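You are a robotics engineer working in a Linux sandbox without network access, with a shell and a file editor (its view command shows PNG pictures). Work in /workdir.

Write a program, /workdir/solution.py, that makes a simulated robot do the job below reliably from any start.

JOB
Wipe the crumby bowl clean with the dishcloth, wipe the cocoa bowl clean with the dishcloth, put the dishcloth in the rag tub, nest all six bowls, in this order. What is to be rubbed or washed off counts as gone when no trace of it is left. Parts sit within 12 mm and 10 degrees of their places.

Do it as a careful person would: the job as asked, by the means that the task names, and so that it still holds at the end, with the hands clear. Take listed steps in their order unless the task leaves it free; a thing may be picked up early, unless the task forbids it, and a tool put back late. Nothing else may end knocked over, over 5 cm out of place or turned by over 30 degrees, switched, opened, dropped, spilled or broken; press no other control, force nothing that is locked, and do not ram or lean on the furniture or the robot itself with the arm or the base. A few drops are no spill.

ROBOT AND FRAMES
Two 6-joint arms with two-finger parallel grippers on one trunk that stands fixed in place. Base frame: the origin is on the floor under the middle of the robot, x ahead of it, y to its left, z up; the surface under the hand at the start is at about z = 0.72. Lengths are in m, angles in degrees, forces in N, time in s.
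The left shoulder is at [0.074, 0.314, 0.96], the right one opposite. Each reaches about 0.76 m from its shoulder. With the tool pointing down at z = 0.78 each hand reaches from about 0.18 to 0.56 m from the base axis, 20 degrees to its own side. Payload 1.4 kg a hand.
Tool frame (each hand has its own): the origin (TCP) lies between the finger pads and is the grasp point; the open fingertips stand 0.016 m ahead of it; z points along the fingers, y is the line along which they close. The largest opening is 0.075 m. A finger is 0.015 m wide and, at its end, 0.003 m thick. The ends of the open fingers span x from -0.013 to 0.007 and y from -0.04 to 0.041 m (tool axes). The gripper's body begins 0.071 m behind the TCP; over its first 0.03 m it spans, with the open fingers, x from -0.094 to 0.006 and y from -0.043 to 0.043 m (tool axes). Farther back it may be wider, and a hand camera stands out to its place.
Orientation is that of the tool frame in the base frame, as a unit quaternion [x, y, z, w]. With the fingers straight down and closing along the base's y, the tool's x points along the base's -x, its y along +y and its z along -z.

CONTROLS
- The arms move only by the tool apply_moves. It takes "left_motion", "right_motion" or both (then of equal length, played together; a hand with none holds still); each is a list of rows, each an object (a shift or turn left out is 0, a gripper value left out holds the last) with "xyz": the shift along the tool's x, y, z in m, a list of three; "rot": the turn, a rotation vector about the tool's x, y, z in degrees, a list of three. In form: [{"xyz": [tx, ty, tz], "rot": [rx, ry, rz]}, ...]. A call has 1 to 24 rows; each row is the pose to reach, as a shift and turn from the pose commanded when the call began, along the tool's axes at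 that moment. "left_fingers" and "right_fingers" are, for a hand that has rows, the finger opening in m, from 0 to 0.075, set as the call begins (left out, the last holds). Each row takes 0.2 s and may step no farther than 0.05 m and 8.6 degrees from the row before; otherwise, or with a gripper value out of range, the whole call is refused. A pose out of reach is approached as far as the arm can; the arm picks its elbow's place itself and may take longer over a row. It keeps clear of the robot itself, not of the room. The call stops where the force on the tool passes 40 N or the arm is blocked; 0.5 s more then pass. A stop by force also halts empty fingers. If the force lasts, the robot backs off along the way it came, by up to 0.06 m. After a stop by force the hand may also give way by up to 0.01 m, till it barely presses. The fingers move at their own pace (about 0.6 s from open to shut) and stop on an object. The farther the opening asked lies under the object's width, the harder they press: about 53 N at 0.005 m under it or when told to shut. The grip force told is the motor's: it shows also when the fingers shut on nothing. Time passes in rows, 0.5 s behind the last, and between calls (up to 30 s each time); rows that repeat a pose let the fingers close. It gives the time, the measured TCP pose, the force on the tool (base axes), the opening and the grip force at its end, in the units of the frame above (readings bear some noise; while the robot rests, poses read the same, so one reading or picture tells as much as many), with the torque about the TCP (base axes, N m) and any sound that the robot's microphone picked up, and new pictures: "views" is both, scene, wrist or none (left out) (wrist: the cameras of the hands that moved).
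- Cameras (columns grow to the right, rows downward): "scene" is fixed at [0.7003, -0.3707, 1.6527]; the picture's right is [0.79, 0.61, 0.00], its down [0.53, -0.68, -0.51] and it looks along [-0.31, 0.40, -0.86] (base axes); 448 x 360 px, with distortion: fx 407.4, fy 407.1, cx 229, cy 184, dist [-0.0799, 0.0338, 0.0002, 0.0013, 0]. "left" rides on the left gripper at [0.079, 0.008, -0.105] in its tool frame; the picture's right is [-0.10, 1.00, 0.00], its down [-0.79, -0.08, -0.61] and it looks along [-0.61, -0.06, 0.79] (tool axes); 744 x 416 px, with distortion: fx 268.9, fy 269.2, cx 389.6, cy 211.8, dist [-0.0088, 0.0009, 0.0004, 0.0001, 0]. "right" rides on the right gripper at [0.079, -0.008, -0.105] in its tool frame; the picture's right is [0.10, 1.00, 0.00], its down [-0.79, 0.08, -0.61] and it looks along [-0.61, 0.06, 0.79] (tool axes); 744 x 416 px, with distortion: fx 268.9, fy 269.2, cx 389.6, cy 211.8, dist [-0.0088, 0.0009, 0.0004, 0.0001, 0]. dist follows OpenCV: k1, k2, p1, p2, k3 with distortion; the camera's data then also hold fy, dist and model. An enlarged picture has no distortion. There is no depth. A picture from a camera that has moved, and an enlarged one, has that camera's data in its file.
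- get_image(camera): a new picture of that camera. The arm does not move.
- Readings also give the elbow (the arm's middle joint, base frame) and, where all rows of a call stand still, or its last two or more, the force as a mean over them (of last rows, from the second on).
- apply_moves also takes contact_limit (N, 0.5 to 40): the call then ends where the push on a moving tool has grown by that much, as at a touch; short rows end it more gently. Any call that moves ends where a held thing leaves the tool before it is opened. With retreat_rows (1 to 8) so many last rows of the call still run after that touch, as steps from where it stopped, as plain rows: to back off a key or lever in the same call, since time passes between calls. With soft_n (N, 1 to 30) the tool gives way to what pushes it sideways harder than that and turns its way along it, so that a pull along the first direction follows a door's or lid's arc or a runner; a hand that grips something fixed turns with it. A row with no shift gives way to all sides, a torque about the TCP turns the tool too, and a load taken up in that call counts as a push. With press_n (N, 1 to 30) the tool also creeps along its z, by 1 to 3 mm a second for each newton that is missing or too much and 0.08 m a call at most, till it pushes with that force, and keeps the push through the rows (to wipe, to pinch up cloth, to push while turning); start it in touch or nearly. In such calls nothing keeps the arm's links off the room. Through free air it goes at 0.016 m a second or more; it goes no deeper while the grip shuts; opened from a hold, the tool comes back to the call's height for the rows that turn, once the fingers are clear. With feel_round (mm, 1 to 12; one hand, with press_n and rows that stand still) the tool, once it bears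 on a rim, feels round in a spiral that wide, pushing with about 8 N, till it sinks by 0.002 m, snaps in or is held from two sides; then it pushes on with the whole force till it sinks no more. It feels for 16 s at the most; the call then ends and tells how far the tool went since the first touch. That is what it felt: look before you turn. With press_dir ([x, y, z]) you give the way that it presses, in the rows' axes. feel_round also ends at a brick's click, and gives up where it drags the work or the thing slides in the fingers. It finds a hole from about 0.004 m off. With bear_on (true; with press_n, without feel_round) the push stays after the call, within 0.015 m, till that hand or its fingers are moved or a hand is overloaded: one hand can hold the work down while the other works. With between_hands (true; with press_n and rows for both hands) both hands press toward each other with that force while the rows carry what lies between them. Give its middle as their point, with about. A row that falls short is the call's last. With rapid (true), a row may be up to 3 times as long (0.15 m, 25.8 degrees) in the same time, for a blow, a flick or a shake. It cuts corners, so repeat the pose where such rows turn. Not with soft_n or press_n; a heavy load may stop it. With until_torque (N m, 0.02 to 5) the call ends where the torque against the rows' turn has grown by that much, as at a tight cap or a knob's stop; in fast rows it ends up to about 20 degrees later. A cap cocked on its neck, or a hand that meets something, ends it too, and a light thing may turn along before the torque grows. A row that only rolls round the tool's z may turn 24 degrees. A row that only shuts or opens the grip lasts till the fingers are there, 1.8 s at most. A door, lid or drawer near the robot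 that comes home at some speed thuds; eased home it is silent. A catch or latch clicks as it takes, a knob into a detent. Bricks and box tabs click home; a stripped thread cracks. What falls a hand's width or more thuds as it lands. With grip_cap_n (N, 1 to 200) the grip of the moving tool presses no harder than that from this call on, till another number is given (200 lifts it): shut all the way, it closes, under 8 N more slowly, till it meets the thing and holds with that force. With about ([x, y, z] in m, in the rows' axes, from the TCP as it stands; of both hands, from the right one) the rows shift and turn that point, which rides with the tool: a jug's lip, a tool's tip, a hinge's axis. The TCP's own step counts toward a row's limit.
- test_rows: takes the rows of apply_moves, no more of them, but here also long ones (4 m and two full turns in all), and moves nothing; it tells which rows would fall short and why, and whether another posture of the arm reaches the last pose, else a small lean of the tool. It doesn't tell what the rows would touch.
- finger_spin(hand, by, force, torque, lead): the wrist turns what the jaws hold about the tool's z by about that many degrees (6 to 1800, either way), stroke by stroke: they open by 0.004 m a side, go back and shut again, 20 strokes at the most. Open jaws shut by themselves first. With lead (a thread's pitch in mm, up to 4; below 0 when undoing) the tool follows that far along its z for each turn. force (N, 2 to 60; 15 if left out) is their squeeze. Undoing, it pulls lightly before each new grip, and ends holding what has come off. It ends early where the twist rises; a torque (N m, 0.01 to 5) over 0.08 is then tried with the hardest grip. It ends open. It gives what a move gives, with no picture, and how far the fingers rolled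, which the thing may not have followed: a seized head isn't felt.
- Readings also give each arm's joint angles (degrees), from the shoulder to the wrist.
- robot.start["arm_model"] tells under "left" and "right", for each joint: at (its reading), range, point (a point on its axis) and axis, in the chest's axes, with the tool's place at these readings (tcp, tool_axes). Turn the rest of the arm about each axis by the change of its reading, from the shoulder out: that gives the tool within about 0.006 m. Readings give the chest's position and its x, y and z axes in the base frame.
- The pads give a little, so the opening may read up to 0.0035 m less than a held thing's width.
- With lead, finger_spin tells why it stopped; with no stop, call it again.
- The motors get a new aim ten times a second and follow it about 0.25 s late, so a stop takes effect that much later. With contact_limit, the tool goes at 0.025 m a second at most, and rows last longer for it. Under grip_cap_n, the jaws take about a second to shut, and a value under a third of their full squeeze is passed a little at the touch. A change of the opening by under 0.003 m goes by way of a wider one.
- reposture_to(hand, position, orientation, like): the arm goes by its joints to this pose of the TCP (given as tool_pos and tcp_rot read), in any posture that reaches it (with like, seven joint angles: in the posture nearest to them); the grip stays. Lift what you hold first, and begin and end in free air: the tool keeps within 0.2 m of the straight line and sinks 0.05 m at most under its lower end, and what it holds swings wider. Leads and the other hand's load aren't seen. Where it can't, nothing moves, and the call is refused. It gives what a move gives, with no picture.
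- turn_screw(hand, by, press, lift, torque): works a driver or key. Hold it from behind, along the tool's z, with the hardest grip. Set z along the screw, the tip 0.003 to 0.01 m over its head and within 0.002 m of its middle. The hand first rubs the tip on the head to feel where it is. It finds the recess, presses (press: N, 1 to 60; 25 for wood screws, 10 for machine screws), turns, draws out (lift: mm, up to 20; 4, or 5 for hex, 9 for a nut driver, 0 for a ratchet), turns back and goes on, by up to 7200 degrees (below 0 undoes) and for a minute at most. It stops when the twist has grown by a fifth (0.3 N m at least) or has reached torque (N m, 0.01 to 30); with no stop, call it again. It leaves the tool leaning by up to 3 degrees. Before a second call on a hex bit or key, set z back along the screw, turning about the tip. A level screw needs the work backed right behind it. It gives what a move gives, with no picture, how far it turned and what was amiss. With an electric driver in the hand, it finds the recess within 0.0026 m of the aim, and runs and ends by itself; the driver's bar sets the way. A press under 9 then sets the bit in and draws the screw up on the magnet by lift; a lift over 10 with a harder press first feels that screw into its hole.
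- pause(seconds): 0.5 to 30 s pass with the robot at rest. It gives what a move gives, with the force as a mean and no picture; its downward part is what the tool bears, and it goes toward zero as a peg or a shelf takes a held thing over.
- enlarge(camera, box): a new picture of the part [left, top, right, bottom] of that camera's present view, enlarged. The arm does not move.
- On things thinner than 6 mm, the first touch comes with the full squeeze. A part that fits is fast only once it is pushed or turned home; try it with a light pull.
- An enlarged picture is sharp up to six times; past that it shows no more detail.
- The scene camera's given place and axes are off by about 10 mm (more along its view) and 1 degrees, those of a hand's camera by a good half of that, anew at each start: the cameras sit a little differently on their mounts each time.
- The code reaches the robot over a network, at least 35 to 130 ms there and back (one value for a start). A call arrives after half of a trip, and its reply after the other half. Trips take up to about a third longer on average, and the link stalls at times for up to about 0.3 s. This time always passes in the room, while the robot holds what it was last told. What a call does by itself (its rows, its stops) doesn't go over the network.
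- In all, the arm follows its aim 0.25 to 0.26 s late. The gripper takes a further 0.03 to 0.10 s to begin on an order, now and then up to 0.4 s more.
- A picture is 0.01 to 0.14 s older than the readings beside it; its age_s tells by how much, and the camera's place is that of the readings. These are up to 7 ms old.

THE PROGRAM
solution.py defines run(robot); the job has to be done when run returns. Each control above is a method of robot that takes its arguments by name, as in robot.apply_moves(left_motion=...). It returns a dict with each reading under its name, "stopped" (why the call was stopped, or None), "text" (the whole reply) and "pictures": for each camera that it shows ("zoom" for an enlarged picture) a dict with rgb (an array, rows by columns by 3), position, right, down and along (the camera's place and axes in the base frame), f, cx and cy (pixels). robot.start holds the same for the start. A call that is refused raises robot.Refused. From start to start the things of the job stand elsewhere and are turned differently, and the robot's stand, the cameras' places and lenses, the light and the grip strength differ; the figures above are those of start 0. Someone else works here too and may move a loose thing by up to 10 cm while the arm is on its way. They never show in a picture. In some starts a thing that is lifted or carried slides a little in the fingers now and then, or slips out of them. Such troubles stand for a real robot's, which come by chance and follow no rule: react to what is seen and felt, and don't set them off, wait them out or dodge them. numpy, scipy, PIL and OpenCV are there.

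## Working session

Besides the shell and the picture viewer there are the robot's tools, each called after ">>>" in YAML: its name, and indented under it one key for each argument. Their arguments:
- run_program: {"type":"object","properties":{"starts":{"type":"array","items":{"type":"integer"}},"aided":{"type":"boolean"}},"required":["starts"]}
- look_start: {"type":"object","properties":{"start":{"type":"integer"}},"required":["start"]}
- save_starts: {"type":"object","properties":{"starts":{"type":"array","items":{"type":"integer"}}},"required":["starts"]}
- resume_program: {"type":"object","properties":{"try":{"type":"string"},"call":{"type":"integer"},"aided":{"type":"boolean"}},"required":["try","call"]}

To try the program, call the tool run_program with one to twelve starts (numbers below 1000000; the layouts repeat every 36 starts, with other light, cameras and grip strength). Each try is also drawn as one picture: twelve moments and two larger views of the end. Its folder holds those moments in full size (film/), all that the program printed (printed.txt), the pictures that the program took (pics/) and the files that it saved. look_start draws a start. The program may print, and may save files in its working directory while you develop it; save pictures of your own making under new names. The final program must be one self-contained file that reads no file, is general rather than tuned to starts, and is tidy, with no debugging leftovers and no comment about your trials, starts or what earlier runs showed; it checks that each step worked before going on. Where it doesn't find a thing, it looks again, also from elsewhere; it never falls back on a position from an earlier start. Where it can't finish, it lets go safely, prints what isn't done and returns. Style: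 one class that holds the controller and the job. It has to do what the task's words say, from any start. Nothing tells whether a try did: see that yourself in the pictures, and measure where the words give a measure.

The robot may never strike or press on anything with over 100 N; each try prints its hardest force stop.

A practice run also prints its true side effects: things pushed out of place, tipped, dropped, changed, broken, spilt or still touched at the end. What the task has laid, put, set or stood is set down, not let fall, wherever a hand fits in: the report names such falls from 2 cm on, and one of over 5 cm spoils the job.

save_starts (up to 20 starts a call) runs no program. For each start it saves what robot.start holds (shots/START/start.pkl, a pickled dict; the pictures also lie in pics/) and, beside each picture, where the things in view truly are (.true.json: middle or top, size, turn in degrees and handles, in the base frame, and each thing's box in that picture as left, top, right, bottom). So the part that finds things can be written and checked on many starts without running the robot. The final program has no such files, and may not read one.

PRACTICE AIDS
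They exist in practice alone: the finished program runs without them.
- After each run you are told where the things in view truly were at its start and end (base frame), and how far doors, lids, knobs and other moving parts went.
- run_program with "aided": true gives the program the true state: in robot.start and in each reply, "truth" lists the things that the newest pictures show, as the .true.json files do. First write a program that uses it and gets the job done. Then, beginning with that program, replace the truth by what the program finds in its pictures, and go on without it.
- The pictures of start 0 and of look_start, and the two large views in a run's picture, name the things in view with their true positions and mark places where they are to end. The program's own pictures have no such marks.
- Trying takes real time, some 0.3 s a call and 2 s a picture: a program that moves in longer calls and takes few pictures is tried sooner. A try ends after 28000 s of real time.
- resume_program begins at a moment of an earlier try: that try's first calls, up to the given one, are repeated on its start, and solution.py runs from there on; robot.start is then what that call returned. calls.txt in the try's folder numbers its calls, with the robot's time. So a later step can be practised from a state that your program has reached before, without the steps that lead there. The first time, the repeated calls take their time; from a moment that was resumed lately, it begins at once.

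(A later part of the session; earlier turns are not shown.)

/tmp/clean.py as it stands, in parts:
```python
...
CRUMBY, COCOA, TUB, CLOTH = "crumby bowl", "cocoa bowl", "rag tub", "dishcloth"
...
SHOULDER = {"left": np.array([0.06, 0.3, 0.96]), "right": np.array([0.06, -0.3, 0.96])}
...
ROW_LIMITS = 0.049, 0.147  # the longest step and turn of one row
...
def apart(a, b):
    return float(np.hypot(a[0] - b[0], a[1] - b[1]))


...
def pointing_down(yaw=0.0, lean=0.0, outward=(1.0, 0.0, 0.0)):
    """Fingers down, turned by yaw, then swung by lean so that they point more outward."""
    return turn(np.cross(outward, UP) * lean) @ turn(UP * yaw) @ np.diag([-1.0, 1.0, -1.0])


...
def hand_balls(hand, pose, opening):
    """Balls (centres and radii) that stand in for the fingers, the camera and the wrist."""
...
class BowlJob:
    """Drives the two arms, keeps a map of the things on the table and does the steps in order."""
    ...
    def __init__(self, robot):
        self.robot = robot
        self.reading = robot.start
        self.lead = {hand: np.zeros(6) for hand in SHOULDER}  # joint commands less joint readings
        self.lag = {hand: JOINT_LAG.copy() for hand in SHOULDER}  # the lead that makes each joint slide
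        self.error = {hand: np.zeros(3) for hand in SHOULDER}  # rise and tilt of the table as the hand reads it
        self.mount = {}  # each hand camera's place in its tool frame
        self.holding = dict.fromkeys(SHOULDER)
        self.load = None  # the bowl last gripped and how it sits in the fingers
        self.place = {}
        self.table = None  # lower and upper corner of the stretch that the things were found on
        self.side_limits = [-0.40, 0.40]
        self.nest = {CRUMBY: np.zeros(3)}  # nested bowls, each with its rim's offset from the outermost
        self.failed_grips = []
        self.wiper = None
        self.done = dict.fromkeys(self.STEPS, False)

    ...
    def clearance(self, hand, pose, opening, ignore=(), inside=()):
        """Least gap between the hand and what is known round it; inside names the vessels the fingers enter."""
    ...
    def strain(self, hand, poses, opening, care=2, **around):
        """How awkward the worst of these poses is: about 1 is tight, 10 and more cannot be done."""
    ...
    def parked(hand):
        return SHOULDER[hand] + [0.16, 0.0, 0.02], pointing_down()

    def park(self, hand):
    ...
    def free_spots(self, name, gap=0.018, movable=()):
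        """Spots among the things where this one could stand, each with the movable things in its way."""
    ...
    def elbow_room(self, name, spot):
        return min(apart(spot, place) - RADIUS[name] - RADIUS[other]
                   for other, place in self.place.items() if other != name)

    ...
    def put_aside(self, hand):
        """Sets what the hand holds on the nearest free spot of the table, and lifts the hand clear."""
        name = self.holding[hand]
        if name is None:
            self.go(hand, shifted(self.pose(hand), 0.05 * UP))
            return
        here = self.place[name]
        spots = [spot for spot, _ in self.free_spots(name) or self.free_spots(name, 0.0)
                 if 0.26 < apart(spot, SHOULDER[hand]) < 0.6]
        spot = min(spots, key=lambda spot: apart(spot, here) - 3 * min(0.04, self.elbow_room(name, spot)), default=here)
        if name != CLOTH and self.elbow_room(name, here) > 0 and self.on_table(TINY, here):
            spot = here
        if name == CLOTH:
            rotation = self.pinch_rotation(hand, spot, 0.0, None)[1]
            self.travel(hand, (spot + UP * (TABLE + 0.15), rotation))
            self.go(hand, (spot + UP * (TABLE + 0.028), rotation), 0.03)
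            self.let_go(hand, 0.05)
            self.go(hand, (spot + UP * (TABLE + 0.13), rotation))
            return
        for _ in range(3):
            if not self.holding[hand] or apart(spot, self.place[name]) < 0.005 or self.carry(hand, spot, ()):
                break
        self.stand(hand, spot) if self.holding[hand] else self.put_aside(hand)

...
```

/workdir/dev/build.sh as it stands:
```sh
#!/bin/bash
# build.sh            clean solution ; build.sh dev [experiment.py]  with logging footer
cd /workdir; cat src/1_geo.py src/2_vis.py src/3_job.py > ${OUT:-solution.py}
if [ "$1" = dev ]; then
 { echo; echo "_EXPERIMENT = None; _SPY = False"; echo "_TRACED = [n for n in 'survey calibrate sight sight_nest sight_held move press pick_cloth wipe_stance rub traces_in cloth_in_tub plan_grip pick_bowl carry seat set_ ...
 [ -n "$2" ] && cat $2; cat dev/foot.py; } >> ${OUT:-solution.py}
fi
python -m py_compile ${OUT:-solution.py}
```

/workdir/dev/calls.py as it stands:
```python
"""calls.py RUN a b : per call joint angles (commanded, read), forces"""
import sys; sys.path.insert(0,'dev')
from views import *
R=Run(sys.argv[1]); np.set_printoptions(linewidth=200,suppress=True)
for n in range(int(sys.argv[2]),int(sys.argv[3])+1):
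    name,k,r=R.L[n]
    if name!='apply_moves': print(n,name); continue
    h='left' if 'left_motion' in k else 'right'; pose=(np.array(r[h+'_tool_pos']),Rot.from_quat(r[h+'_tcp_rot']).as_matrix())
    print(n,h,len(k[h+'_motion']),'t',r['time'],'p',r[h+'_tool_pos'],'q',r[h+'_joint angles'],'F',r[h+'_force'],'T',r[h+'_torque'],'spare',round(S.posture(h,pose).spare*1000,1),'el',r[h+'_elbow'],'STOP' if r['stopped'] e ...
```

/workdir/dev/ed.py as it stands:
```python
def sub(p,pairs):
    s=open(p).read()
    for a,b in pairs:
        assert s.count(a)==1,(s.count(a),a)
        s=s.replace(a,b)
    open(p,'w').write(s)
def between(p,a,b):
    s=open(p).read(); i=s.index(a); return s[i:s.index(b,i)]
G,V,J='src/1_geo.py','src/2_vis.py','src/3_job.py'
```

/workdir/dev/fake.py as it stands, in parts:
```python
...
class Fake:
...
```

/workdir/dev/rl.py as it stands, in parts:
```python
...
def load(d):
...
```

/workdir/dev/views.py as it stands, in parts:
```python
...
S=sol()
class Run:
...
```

```bash
cd /workdir && export OMP_NUM_THREADS=1; grep -v "^0-0" runs/023_start146/dbg.txt | sed -n '18,48p' | cut -c1-160; echo ...; grep -A14 -B4 "^98-" runs/023_start146/dbg.txt | head -50 | cut -c1-160; python dev/calls.py 023_start146 66 76 | cut -c1-190; echo; sed -n 11,20p runs/023_start161/dbg.txt | cut -c1-160;  python dev/calls.py 023_start161 30 33 | cut -c1-200
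```

```text
22-23 t62 move left -> True err[0.2, -1.4, -0.6] z0.7824 w0.0377 
24-24 t62 sight medium prep bowl -> None  E-4,-3.1,5.1
24-25 t63 move left -> True err[0.9, -0.2, -4.4] z0.8354 w0.0377 
25-27 t70 move left -> True err[-5.7, 3.2, -8.5] z0.9114 w0.0377 
28-28 t70 sight medium prep bowl -> fit[794.0, 205.4, 776.1] tilt[-2.7, 7.5] s0.49 v0.90 err[-6.0, -8.6, 12.1] E-4,-3.1,5.1
25-28 t70 relocate left medium prep bowl -> None 
19-28 t70 pick_bowl medium prep bowl left 2.880 1 1.030 -> False 
28-29 t73 move left -> True err[5.9, -1.2, -2.7] z0.8322 w0.0377 
30-30 t73 sight small prep bowl -> fit[438.2, 371.2, 768.8] tilt[-0.2, 4.6] s0.60 v0.94 err[-3.8, -8.8, 10.3] E-4,-3.1,5.1
30-31 t74 move left -> True err[-0.2, 0.0, 3.4] z0.787 w0.0377 
32-32 t74 sight small prep bowl -> fit[449.8, 375.1, 759.3] tilt[-2.8, 4.4] s0.56 v0.85 err[7.8, -4.9, 0.8] E-4,-3.1,5.1
33 !! stopped in row 5 (left hand): the force on the tool passed its limit at 40 N (the readings are from after the stop); the commanded pose is now the measure
32-33 t77 move left -> False err[-7.7, -5.3, 7.4] z0.761 w0.0377 
33-34 t78 move left -> True err[-5.0, -3.3, 6.6] z0.7602 w0.0376 
34-35 t79 move left -> True err[8.5, 1.6, 5.8] z0.7594 w0.038 
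36-37 t81 move left -> True err[-5.8, 1.5, -5.4] z0.7691 w0.0069 
38-38 t81 sight_held left -> None p[-2.7, 0.2, -4.0] a[21.6, -1.6] w0.0069 F57.2
28-38 t81 pick_bowl small prep bowl left 3.665 -1 0.960 -> True 
39-41 t86 move left -> True err[2.8, -1.0, 1.4] z0.7804 w0.0069 
39-41 t86 carry left -> True 
41-42 t87 move left -> True err[7.9, 0.9, 6.6] z0.7626 w0.0069 
42-43 t88 move left -> True err[7.1, 2.1, 5.6] z0.7616 w0.0069 
43-44 t89 move left -> True err[7.5, -0.3, 5.1] z0.7611 w0.0069 
44-45 t90 move left -> True err[7.0, -0.1, 3.2] z0.7603 w0.007 
45-46 t91 move left -> True err[5.9, 0.8, 3.2] z0.7595 w0.007 
46-47 t92 move left -> True err[6.3, -0.6, 4.2] z0.7597 w0.0069 
47-48 t94 move left -> True err[6.7, -0.2, 4.0] z0.7597 w0.0069 
48-49 t95 move left -> True err[6.8, 0.4, 4.0] z0.7597 w0.0069 
49-50 t96 move left -> True err[6.8, 0.5, 4.1] z0.7598 w0.007 
50-51 t97 let_go left 0.016 -> None TRUE [0.563, -0.01] 
51-52 t99 move left -> True err[-8.7, -0.6, -7.8] z0.7608 w0.0161 
...
94-95 t179 move left -> True err[-1.1, -5.8, 0.2] z0.9802 w0.0159 
78-96 t179 survey -> True tin[5, -1] lar[-2, -4] dis[1, -12] coc[2, 7] sma[2, -4] rag[-4, 3] cru[1, -1] med[-6, -10]
78-96 t179 search medium prep bowl -> None 
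96-97 t188 move left -> True err[1.3, 1.1, 0.3] z0.9379 w0.0159 
98-98 t188 sight medium prep bowl -> fit[735.9, 209.3, 769.8] tilt[-2.7, 6.2] s0.73 v0.79 err[-6.1, -11.7, 5.8] E5,-2.8,5.5
98-98 t188 sight crumby bowl -> None  E5,-2.8,5.5
98-98 t188 sight large prep bowl -> None  E5,-2.8,5.5
76-98 t188 look_round medium prep bowl -> None 
0-0 t0 plan_grip large prep bowl -> (right, 3.927, 1, 0.977) 3.0757914333410428
98-99 t192 move left -> True err[-1.0, 0.8, 2.4] z0.9824 w0.0159 
99-100 t197 move right -> True err[4.0, -3.2, 1.7] z0.842 w0.0378 
101-101 t197 sight large prep bowl -> None  E2,0.5,4.2
101-102 t198 move right -> True err[-0.7, 1.5, -0.5] z0.8398 w0.0378 
102-103 t200 move right -> True err[-0.0, -1.6, -1.8] z0.9347 w0.0378 
104-104 t200 sight large prep bowl -> fit[455.1, 188.3, 781.3] tilt[-3.2, 3.3] s0.69 v0.88 err[-2.9, 9.3, 13.3] E7,-1.0,3.8
102-104 t200 relocate right large prep bowl -> None 
98-104 t200 pick_bowl large prep bowl right 3.927 1 0.977 -> False 
0-0 t0 plan_grip tiny prep bowl -> (right, 3.927, -1, 0.803) 0.5154713673678898
104-106 t207 move right -> True err[-1.4, 3.8, -1.2] z0.8387 w0.032 
107-107 t207 sight tiny prep bowl -> fit[367.3, -34.3, 770.5] tilt[-2.9, 4.0] s0.81 v0.72 err[-4.7, 11.7, 16.5] E11,-1.7,3.9
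107-108 t208 move right -> True err[0.8, -1.5, 2.0] z0.8419 w0.032 
104-108 t208 pick_bowl tiny prep bowl right 3.927 -1 0.803 -> False 
0-0 t0 plan_grip cocoa bowl -> (right, 3.927, -1, 0.977) 1.2849336920446914
108-109 t211 move right -> True err[0.7, 0.8, 0.2] z0.8437 w0.038 
110-110 t211 sight cocoa bowl -> fit[389.9, -262.6, 776.5] tilt[-0.4, 2.0] s0.52 v0.72 err[-31.1, -31.6, 4.5] E11,-1.7,3.9
110-111 t212 move right -> True err[-0.2, -0.9, -0.6] z0.8429 w0.038 
108-111 t212 pick_bowl cocoa bowl right 3.927 -1 0.977 -> False 
111-112 t215 move right -> True err[1.0, 1.8, 1.1] z0.9811 w0.038 
cpu 70
66 left 5 t 115.5 p [0.7344, 0.2271, 0.7981] q [8.9, 69.4, 0.0, 53.7, 12.4, 86.1, -94.7] F [-9.7, 1.4, 0.9] T [-0.02, 0.0, -0.03] spare 31.1 el [0.3241, 0.2553, 1.0536]  {}
67 left 5 t 117.3 p [0.7265, 0.2303, 0.8336] q [8.8, 78.9, 0.0, 19.8, 47.3, 86.2, -95.6] F [-4.6, 0.5, 0.7] T [-0.07, -0.16, 0.04] spare 0.7 el [0.3382, 0.2557, 1.0102]  {}
68 left 6 t 119.2 p [0.702, 0.2325, 0.7667] q [9.0, 81.1, 0.0, 27.1, 45.3, 86.5, -95.5] F [-8.8, 2.0, 6.8] T [-0.2, 0.13, -0.1] spare 3.2 el [0.3379, 0.256, 0.9993]  {}
69 left 2 t 120.2 p [0.7068, 0.2322, 0.7705] q [8.9, 80.6, 0.0, 27.8, 43.6, 86.5, -95.7] F [0.8, 1.2, 0.7] T [-0.13, 0.02, -0.07] spare 4.1 el [0.3353, 0.2571, 1.0013] STOP {}
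70 left 1 t 121.2 p [0.7112, 0.2329, 0.774] q [8.8, 80.5, 0.0, 27.7, 42.7, 86.4, -95.6] F [9.4, -2.0, 0.4] T [-0.06, 0.04, 0.04] spare 3.4 el [0.338, 0.2553, 1.0018] STOP {}
71 left 6 t 122.7 p [0.7049, 0.2314, 0.7663] q [9.0, 80.3, 0.0, 29.1, 42.9, 86.5, -95.6] F [-7.0, 2.0, -0.2] T [-0.1, 0.07, -0.05] spare 4.7 el [0.3383, 0.2537, 1.0035] STOP {}
72 left 8 t 124.9 p [0.7073, 0.2332, 0.7635] q [8.8, 80.9, 0.0, 28.9, 42.0, 86.5, -95.6] F [-1.7, -0.1, 0.1] T [-0.08, -0.02, -0.03] spare 4.6 el [0.3337, 0.2535, 1.0015] STOP {}
73 left 7 t 126.1 p [0.7177, 0.2318, 0.7744] q [8.8, 80.5, 0.0, 28.6, 39.8, 86.5, -95.7] F [5.5, -2.0, -0.4] T [-0.05, -0.02, 0.01] spare 4.3 el [0.3358, 0.2574, 1.0015] STOP {}
74 left 2 t 127.1 p [0.7141, 0.2325, 0.7671] q [8.8, 81.9, 0.0, 26.7, 41.7, 86.5, -95.7] F [7.4, -1.9, -0.4] T [-0.02, 0.05, -0.02] spare 3.3 el [0.3366, 0.257, 1.0]  {}
75 left 5 t 128.8 p [0.7104, 0.2329, 0.7746] q [8.9, 80.1, 0.0, 28.5, 42.5, 86.7, -96.0] F [0.6, 0.5, -1.4] T [0.01, -0.06, 0.0] spare 4.3 el [0.3384, 0.2569, 1.0061] STOP {}
76 left 9 t 131.4 p [0.7024, 0.2372, 0.8436] q [8.6, 72.0, 0.0, 29.1, 50.0, 86.6, -95.8] F [-9.3, 1.4, -1.4] T [-0.01, -0.07, 0.02] spare 4.5 el [0.3264, 0.26, 1.0439]  {}

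10-11 t29 move left -> True err[-4.6, -2.3, -3.8] z0.8307 w0.0379 
12-12 t29 sight medium prep bowl -> None  E-1,-0.7,-2.6
12-13 t31 move left -> True err[-1.8, -1.0, -0.6] z0.8339 w0.0379 
13-14 t34 move left -> True err[-1.0, 1.3, -0.5] z0.9589 w0.0379 
15-15 t34 sight medium prep bowl -> fit[562.6, 172.8, 761.7] tilt[0.6, -5.8] s0.65 v0.91 err[13.6, 6.8, -2.3] E-2,-0.2,-3.9
13-15 t34 relocate left medium prep bowl -> None 
10-15 t34 pick_bowl medium prep bowl left 2.618 1 1.030 -> False 
0-0 t0 plan_grip small prep bowl -> (right, 4.712, -1, 0.960) 3.0766572515727235
15-16 t37 move left -> True err[0.6, -1.1, -0.6] z0.9794 w0.0379 
16-17 t41 move right -> True err[2.0, -4.9, -4.5] z0.8304 w0.0382 
30 right 2 t 56.3 p [0.3187, 0.2957, 0.7606] q [63.3, 81.1, 0.0, 29.0, 41.5, 92.6, 92.7] F [-0.8, -2.1, 0.6] T [0.0, 0.03, 0.0] spare 4.5 el [0.187, -0.0471, 1.0001]  {}
31 right 3 t 57.5 p [0.3194, 0.297, 0.7681] q [63.3, 80.7, 0.0, 28.2, 42.3, 92.6, 92.7] F [-1.6, -3.6, -2.1] T [0.05, -0.06, 0.05] spare 4.1 el [0.1851, -0.048, 1.001]  {}
32 right 7 t 59.2 p [0.3159, 0.292, 0.8088] q [63.4, 71.2, 0.0, 39.0, 39.7, 92.6, 92.7] F [-2.1, -3.2, -1.2] T [0.1, -0.05, 0.03] spare 11.9 el [0.1797, -0.0591, 1.0461]  {'right hand out of reach, ap
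33 right 2 t 60.0 p [0.316, 0.2921, 0.8093] q [63.4, 71.1, 0.0, 39.0, 39.7, 92.6, 92.7] F [0.4, 0.2, -0.9] T [0.06, -0.01, 0.01] spare 12.3 el [0.1797, -0.0591, 1.0461]  {'right hand out of reach, app
```

```bash
cd /workdir && wc -l /tmp/fake1.txt; grep -E "<<|NOGRIP|Trace|Error" /tmp/fake1.txt | cut -c1-420
```

```text
33 /tmp/fake1.txt
```

```bash
cd /workdir && python - <<'E'
import json,glob,collections
seen=collections.defaultdict(list)
for s in range(36):
    for f in glob.glob(f'shots/{s}/pics/000_*.true.json'):
        for t in json.load(open(f))['things']:
            if not any(k in t['name'] for k in ('bowl','cloth','tub')): seen[t['name']].append((s,t.get('centre') or t.get('top'),t.get('size')))
for k,v in seen.items():
    v=sorted(v,key=lambda x:abs(x[1][1])); print(k,len(v),v[0],v[-1])
import pickle
print([(s,pickle.load(open(f'shots/{s}/start.pkl','rb'))['left_tool_pos'][:2],pickle.load(open(f'shots/{s}/start.pkl','rb'))['right_tool_pos'][:2]) for s in (0,1,2,17,10,28,34)])
E
wc -l /tmp/fake1.txt
```

```text
empty tray trolley 12 (29, [0.55, 0.77, 0.937], [0.655, 0.463, 1.645]) (23, [0.45, 0.92, 0.937], [0.655, 0.463, 1.645])
[(0, [0.2795, 0.5736], [0.2712, -0.0293]), (1, [0.283, 0.4325], [0.3482, -0.1852]), (2, [0.2872, 0.4294], [0.3387, -0.252]), (17, [0.2713, 0.0374], [0.2978, -0.2579]), (10, [0.2697, 0.4533], [0.3571, -0.168]), (28, [0.2829, 0.4337], [0.3001, -0.1457]), (34, [0.2635, 0.0724], [0.3261, -0.223])]
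36 /tmp/fake1.txt
```

>>> look_start:
  start: 17

```text
time: 0.0
left_tool_pos: [0.2713, 0.0374, 0.9552]
left_tcp_rot: [0.004, 1.0, 0.003, 0.004]
left_force: [0.3, -0.9, -0.2]
left_torque: [-0.02, -0.06, 0.0]
left_gripper_width: 0.0748
left_grip_force: 0.1
left_joint angles: [46.1, 20.9, 0.0, 85.4, 73.7, 90.5, 45.7]
left_elbow: [0.1394, 0.2172, 1.2093]
right_tool_pos: [0.2978, -0.2579, 0.9543]
right_tcp_rot: [-0.001, 1.0, 0.007, 0.002]
right_force: [-0.6, -0.8, -0.9]
right_torque: [-0.01, -0.01, 0.0]
right_gripper_width: 0.0751
right_grip_force: 0.0
right_joint angles: [8.1, 2.8, 0.0, 107.6, 69.3, 89.2, 8.0]
right_elbow: [0.0933, -0.2952, 1.2244]
chest position: [0.0001, -0.0001, 0.9599]
chest axes: [[1.0, 0.0, 0.0], [0.0, 1.0, 0.0], [0.0, 0.0, 1.0]]
pictures: runs/024_start17/pics/000_scene.png, runs/024_start17/pics/000_right.png, runs/024_start17/pics/000_left.png
```

```bash
cd /workdir && export OMP_NUM_THREADS=1; python - <<'E'
import sys,glob,os; sys.path.insert(0,'dev')
from views import *
def pose(r,h): return np.array(r[h+'_tool_pos']),Rot.from_quat(r[h+'_tcp_rot']).as_matrix()
def gap(r):
    B={}
    for h in S.SHOULDER:
        p,rad=S.hand_balls(h,pose(r,h),r[h+'_gripper_width']); el=np.array(r[h+'_elbow'])
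        B[h]=np.vstack([p]+[p[-2]+(el-p[-2])*t for t in (.25,.5,.75,1)]),np.r_[rad,[.04]*4]
    D=np.linalg.norm(B['left'][0][:,None]-B['right'][0],axis=2)-B['left'][1][:,None]-B['right'][1]
    return D.min(),np.unravel_index(D.argmin(),D.shape)
R=Run('023_start161'); r=R.L[33][2]; print('conflict',gap(r),len(S.hand_balls('left',pose(r,'left'),.03)[0]))
j=S.BowlJob(type('R',(),{'start':r})); j.side_limits=[-1,1]; print('model',j.clearance('right',pose(r,'right'),.015))
out=[]
for f in sorted(glob.glob('runs/0[12][0-9]_*/log.pkl')):
    d=f.split('/')[1]
    if d<'016' or d>'023': continue
    L=load(d); g=[(gap(r)[0],n) for n,(a,k,r) in enumerate(L) if 'left_tool_pos' in r and n>2]; out.append((round(min(g)[0],3),d,min(g)[1]))
print(sorted(out)[:8])
E
wc -l /tmp/fake1.txt; grep -E "<<|NOGRIP|Trace|Error" /tmp/fake1.txt | cut -c1-420
```

```text
conflict (np.float64(0.03601066237181133), (np.int64(17), np.int64(32))) 34
model 0.0069489578109153335
[(np.float64(0.039), '017_start79', 278), (np.float64(0.051), '021_start144', 91), (np.float64(0.055), '022_start157', 112), (np.float64(0.056), '019_start108', 91), (np.float64(0.06), '022_start151', 135), (np.float64(0.064), '020_start136', 79), (np.float64(0.067), '021_start145', 70), (np.float64(0.073), '020_start130', 162)]
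44 /tmp/fake1.txt
```

```bash
cd /workdir && PYTHONPATH=dev python - <<'E'
from ed import *
sub(J,[('''        return SHOULDER[hand] + [0.16, 0.0, 0.02], pointing_down()
''','''        return SHOULDER[hand] + [0.15, 0.2 * SHOULDER[hand][1], 0.02], pointing_down()
'''),
('''        self.side_limits = [-0.40, 0.40]
''','''        self.side_limits = [-0.45, 0.45]
''')])
E
sleep 540; wc -l /tmp/fake1.txt; grep -E "<<|NOGRIP|Trace|Error" /tmp/fake1.txt | cut -c1-420
```

```text
92 /tmp/fake1.txt
1072 cpu2 t39/9 n21 p9 free6.0  gap38  [crum moved [ 0.64 -0.05]] <<Stopped: the crumby bowl cannot be brought within reach of the cloth.>> <<Not done, or not seen to be done: wipe the crumby bowl; wipe the cocoa bowl; put the dishcloth in the rag tub; nest the bowls.>>
1081 cpu11 t270/48 n172 p69 free-0.1 nest_bowls>transfer>seat>set_down>move gap27  w14 Lr w0 Lr tub38/0.020 r0 r0 r0 [crum moved [0.64 0.03]] NONE r0 NONE l0 [medi moved [0.66 0.28]] l0 [medi moved [0.72 0.27]] l0 NONE l0 NONE NOGRIP r0 tiny->[ 0.36 -0.15] l0 n 
```

```bash
cd /workdir && sleep 200; wc -l /tmp/fake1.txt; grep -E "<<|NOGRIP|Trace|Error|NONE|free-|free0|gap-|gap[01] |[lr](27|34)" /tmp/fake1.txt | cut -c1-400; python - <<'E'
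import sys; sys.path.insert(0,'/workdir/dev')
import os; os.chdir('/workdir')
from fake import *
print({k:np.round(v[:2],3).tolist() for k,v in Fake(1072).T.items()})
E
```

```text
106 /tmp/fake1.txt
1008 cpu11 t304/58 n191 p73 free0.8 wipe>hover_over>travel>move gap30  r0 crum->[0.47 0.12] [crum moved [0.54 0.07]] w20 Lr [coco moved [ 0.37 -0.07]] [coco moved [ 0.34 -0.02]] w0 Lr tub26/0.020 r0 n l0 n l0 n l0 n l0 n 
1009 cpu10 t279/48 n181 p69 free0.0 stow_cloth>move gap28  w20 Lr w0 Lr tub38/0.020 r0 r0 r0 [coco moved [ 0.4  -0.31]] r0 n l0 n l0 n l0 [smal moved [0.42 0.35]] l0 n r0 n 
1048 cpu12 t306/49 n194 p74 free-0.1 nest_bowls>transfer>seat>set_down>move gap29  l0 crum->[0.5  0.09] w20 Lr w0 Lr tub26/0.020 l0 l0 l0 l0 r0 [coco moved [ 0.42 -0.17]] r0 n l0 n l0 n l0 [smal moved [0.33 0.4 ]] l0 n r0 [crum moved [0.57 0.11]] n 
1053 cpu9 t282/50 n172 p68 free0.1 nest_bowls>transfer>seat>move gap25  w20 Lr w0 Lr tub38/0.032 l0 l0 r0 n l0 [larg moved [0.46 0.25]] l0 [larg moved [0.41 0.27]] l0 [crum moved [ 0.63 -0.02]] n l0 NONE l0 n r0 NONE 
1072 cpu2 t39/9 n21 p9 free6.0  gap38  [crum moved [ 0.64 -0.05]] <<Stopped: the crumby bowl cannot be brought within reach of the cloth.>> <<Not done, or not seen to be done: wipe the crumby bowl; wipe the cocoa bowl; put the dishcloth in the rag tub; nest the bowls.>>
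1077 cpu10 t318/61 n199 p74 free1.9  gap28  [crum moved [ 0.56 -0.04]] [crum moved [0.57 0.03]] l0 crum->[0.55 0.02] w20 Lr w0 Lr tub26/0.020 l0 l0 r0 [crum moved [ 0.61 -0.04]] n l0 NONE l0 n l0 n r0 n 
1078 cpu9 t271/50 n171 p67 free6.0  gap34  w20 Lr w0 Lr tub26/0.020 l0 l0 r0 [coco moved [ 0.42 -0.27]] r0 [crum moved [ 0.6  -0.04]] NONE r0 [larg moved [0.42 0.24]] l0 NONE l0 n l0 n r0 n 
1081 cpu11 t270/48 n172 p69 free-0.1 nest_bowls>transfer>seat>set_down>move gap27  w14 Lr w0 Lr tub38/0.020 r0 r0 r0 [crum moved [0.64 0.03]] NONE r0 NONE l0 [medi moved [0.66 0.28]] l0 [medi moved [0.72 0.27]] l0 NONE l0 NONE NOGRIP r0 tiny->[ 0.36 -0.15] l0 n 
1082 cpu10 t285/48 n180 p69 free4.9  gap26  w14 Lr w0 Lr tub44/0.056 l0 r0 l0 r0 r0 [crum moved [ 0.56 -0.08]] n l0 [larg moved [0.51 0.22]] l0 [crum moved [ 0.57 -0.01]] n l27 n l0 n r0 n 
1093 cpu10 t274/50 n173 p67 free0.0 nest_bowls>transfer>seat>move gap27  w20 Lr w0 Lr tub38/0.032 l0 r0 l0 r0 r0 [coco moved [ 0.41 -0.3 ]] r0 [crum moved [ 0.63 -0.01]] NONE l0 n l0 n l0 NONE r0 n 
1097 cpu11 t300/50 n187 p70 free0.3 nest_bowls>transfer>seat>move gap8  w0 Lr w0 Lr tub10/0.020 r0 N r0 [crum moved [ 0.49 -0.12]] n r0 [crum moved [ 0.55 -0.14]] n l0 n l0 n r0 [tiny moved [ 0.31 -0.01]] r0 n 
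1112 cpu13 t233/53 n151 p59 free0.0 nest_bowls>transfer>seat>move gap34  [crum moved [ 0.5  -0.06]] w14 Lr w0 Lr tub26/0.020 r0 [crum moved [ 0.58 -0.02]] [crum moved [ 0.64 -0.01]] NONE r0 n l0 n l0 NONE NOGRIP r0 tiny->[ 0.29 -0.2 ] NOGRIP <<Stopped: the tiny prep bowl is out of reach.>> <<Not done, or not seen to be done: nest the bowls.>>
{'dishcloth': [0.414, -0.393], 'crumby bowl': [0.561, -0.014], 'cocoa bowl': [0.424, -0.221], 'rag tub': [0.639, -0.268], 'large prep bowl': [0.408, 0.21], 'medium prep bowl': [0.694, 0.212], 'small prep bowl': [0.383, 0.394], 'tiny prep bowl': [0.365, -0.071]}
```

```bash
cd /workdir && PYTHONPATH=dev python - <<'E'
from ed import *
sub(J,[('''        """Sets what the hand holds on the nearest free spot of the table, and lifts the hand clear."""
''','''        """Sets a bowl on the nearest free spot of the table, the cloth out of the way, and lifts the hand clear."""
'''),
('''        here = self.place[name]
        spots = [spot for spot, _ in self.free_spots(name) or self.free_spots(name, 0.0)
                 if 0.26 < apart(spot, SHOULDER[hand]) < 0.6]
        spot = min(spots, key=lambda spot: apart(spot, here) - 3 * min(0.04, self.elbow_room(name, spot)), default=here)
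''','''        here = self.place[name]
        near = SHOULDER[hand] if name == CLOTH else here
        spots = [spot for spot, _ in self.free_spots(name) or self.free_spots(name, 0.0)
                 if 0.26 < apart(spot, SHOULDER[hand]) < 0.6]
        spot = min(spots, key=lambda spot: apart(spot, near) - 3 * min(0.04, self.elbow_room(name, spot)), default=here)
''')])
E
export OMP_NUM_THREADS=1; python dev/fake.py 1072 10 17 7 2>&1 | cut -c1-300; dev/build.sh dev; cp -r src src_v9
```

```text
1072 cpu14 t263/61 n158 p59 free0.0 nest_bowls>transfer>seat>move gap24  [crum moved [ 0.64 -0.05]] r0 [crum moved [ 0.7  -0.06]] r0 crum->[ 0.6  -0.07] w20 Lr w0 Lr tub26/0.020 r0 n r0 [crum moved [ 0.67 -0.02]] n l0 NONE NOGRIP l0 smal->[0.37 0.07] NOGRIP <<Stopped: the small prep bowl is out of r
10 cpu12 t264/50 n178 p67 free6.0  gap22  w0 Lr w0 Lr tub10/0.020 l0 N r0 n l0 n l0 n l0 n l0 n 
17 cpu14 t281/50 n182 p69 free6.0  gap8  w0 Lr w0 Lr tub10/0.020 r0 N r0 N r0 n l0 n l0 n l0 n r0 n 
7 cpu16 t320/49 n213 p78 free6.0  gap19  l0 larg->[0.4  0.39] l0 tiny->[0.55 0.33] l0 crum->[0.42 0.16] w14 Lr w0 Lr tub44/0.032 l0 l0 r0 n l0 n l0 n l0 n l0 n 
```

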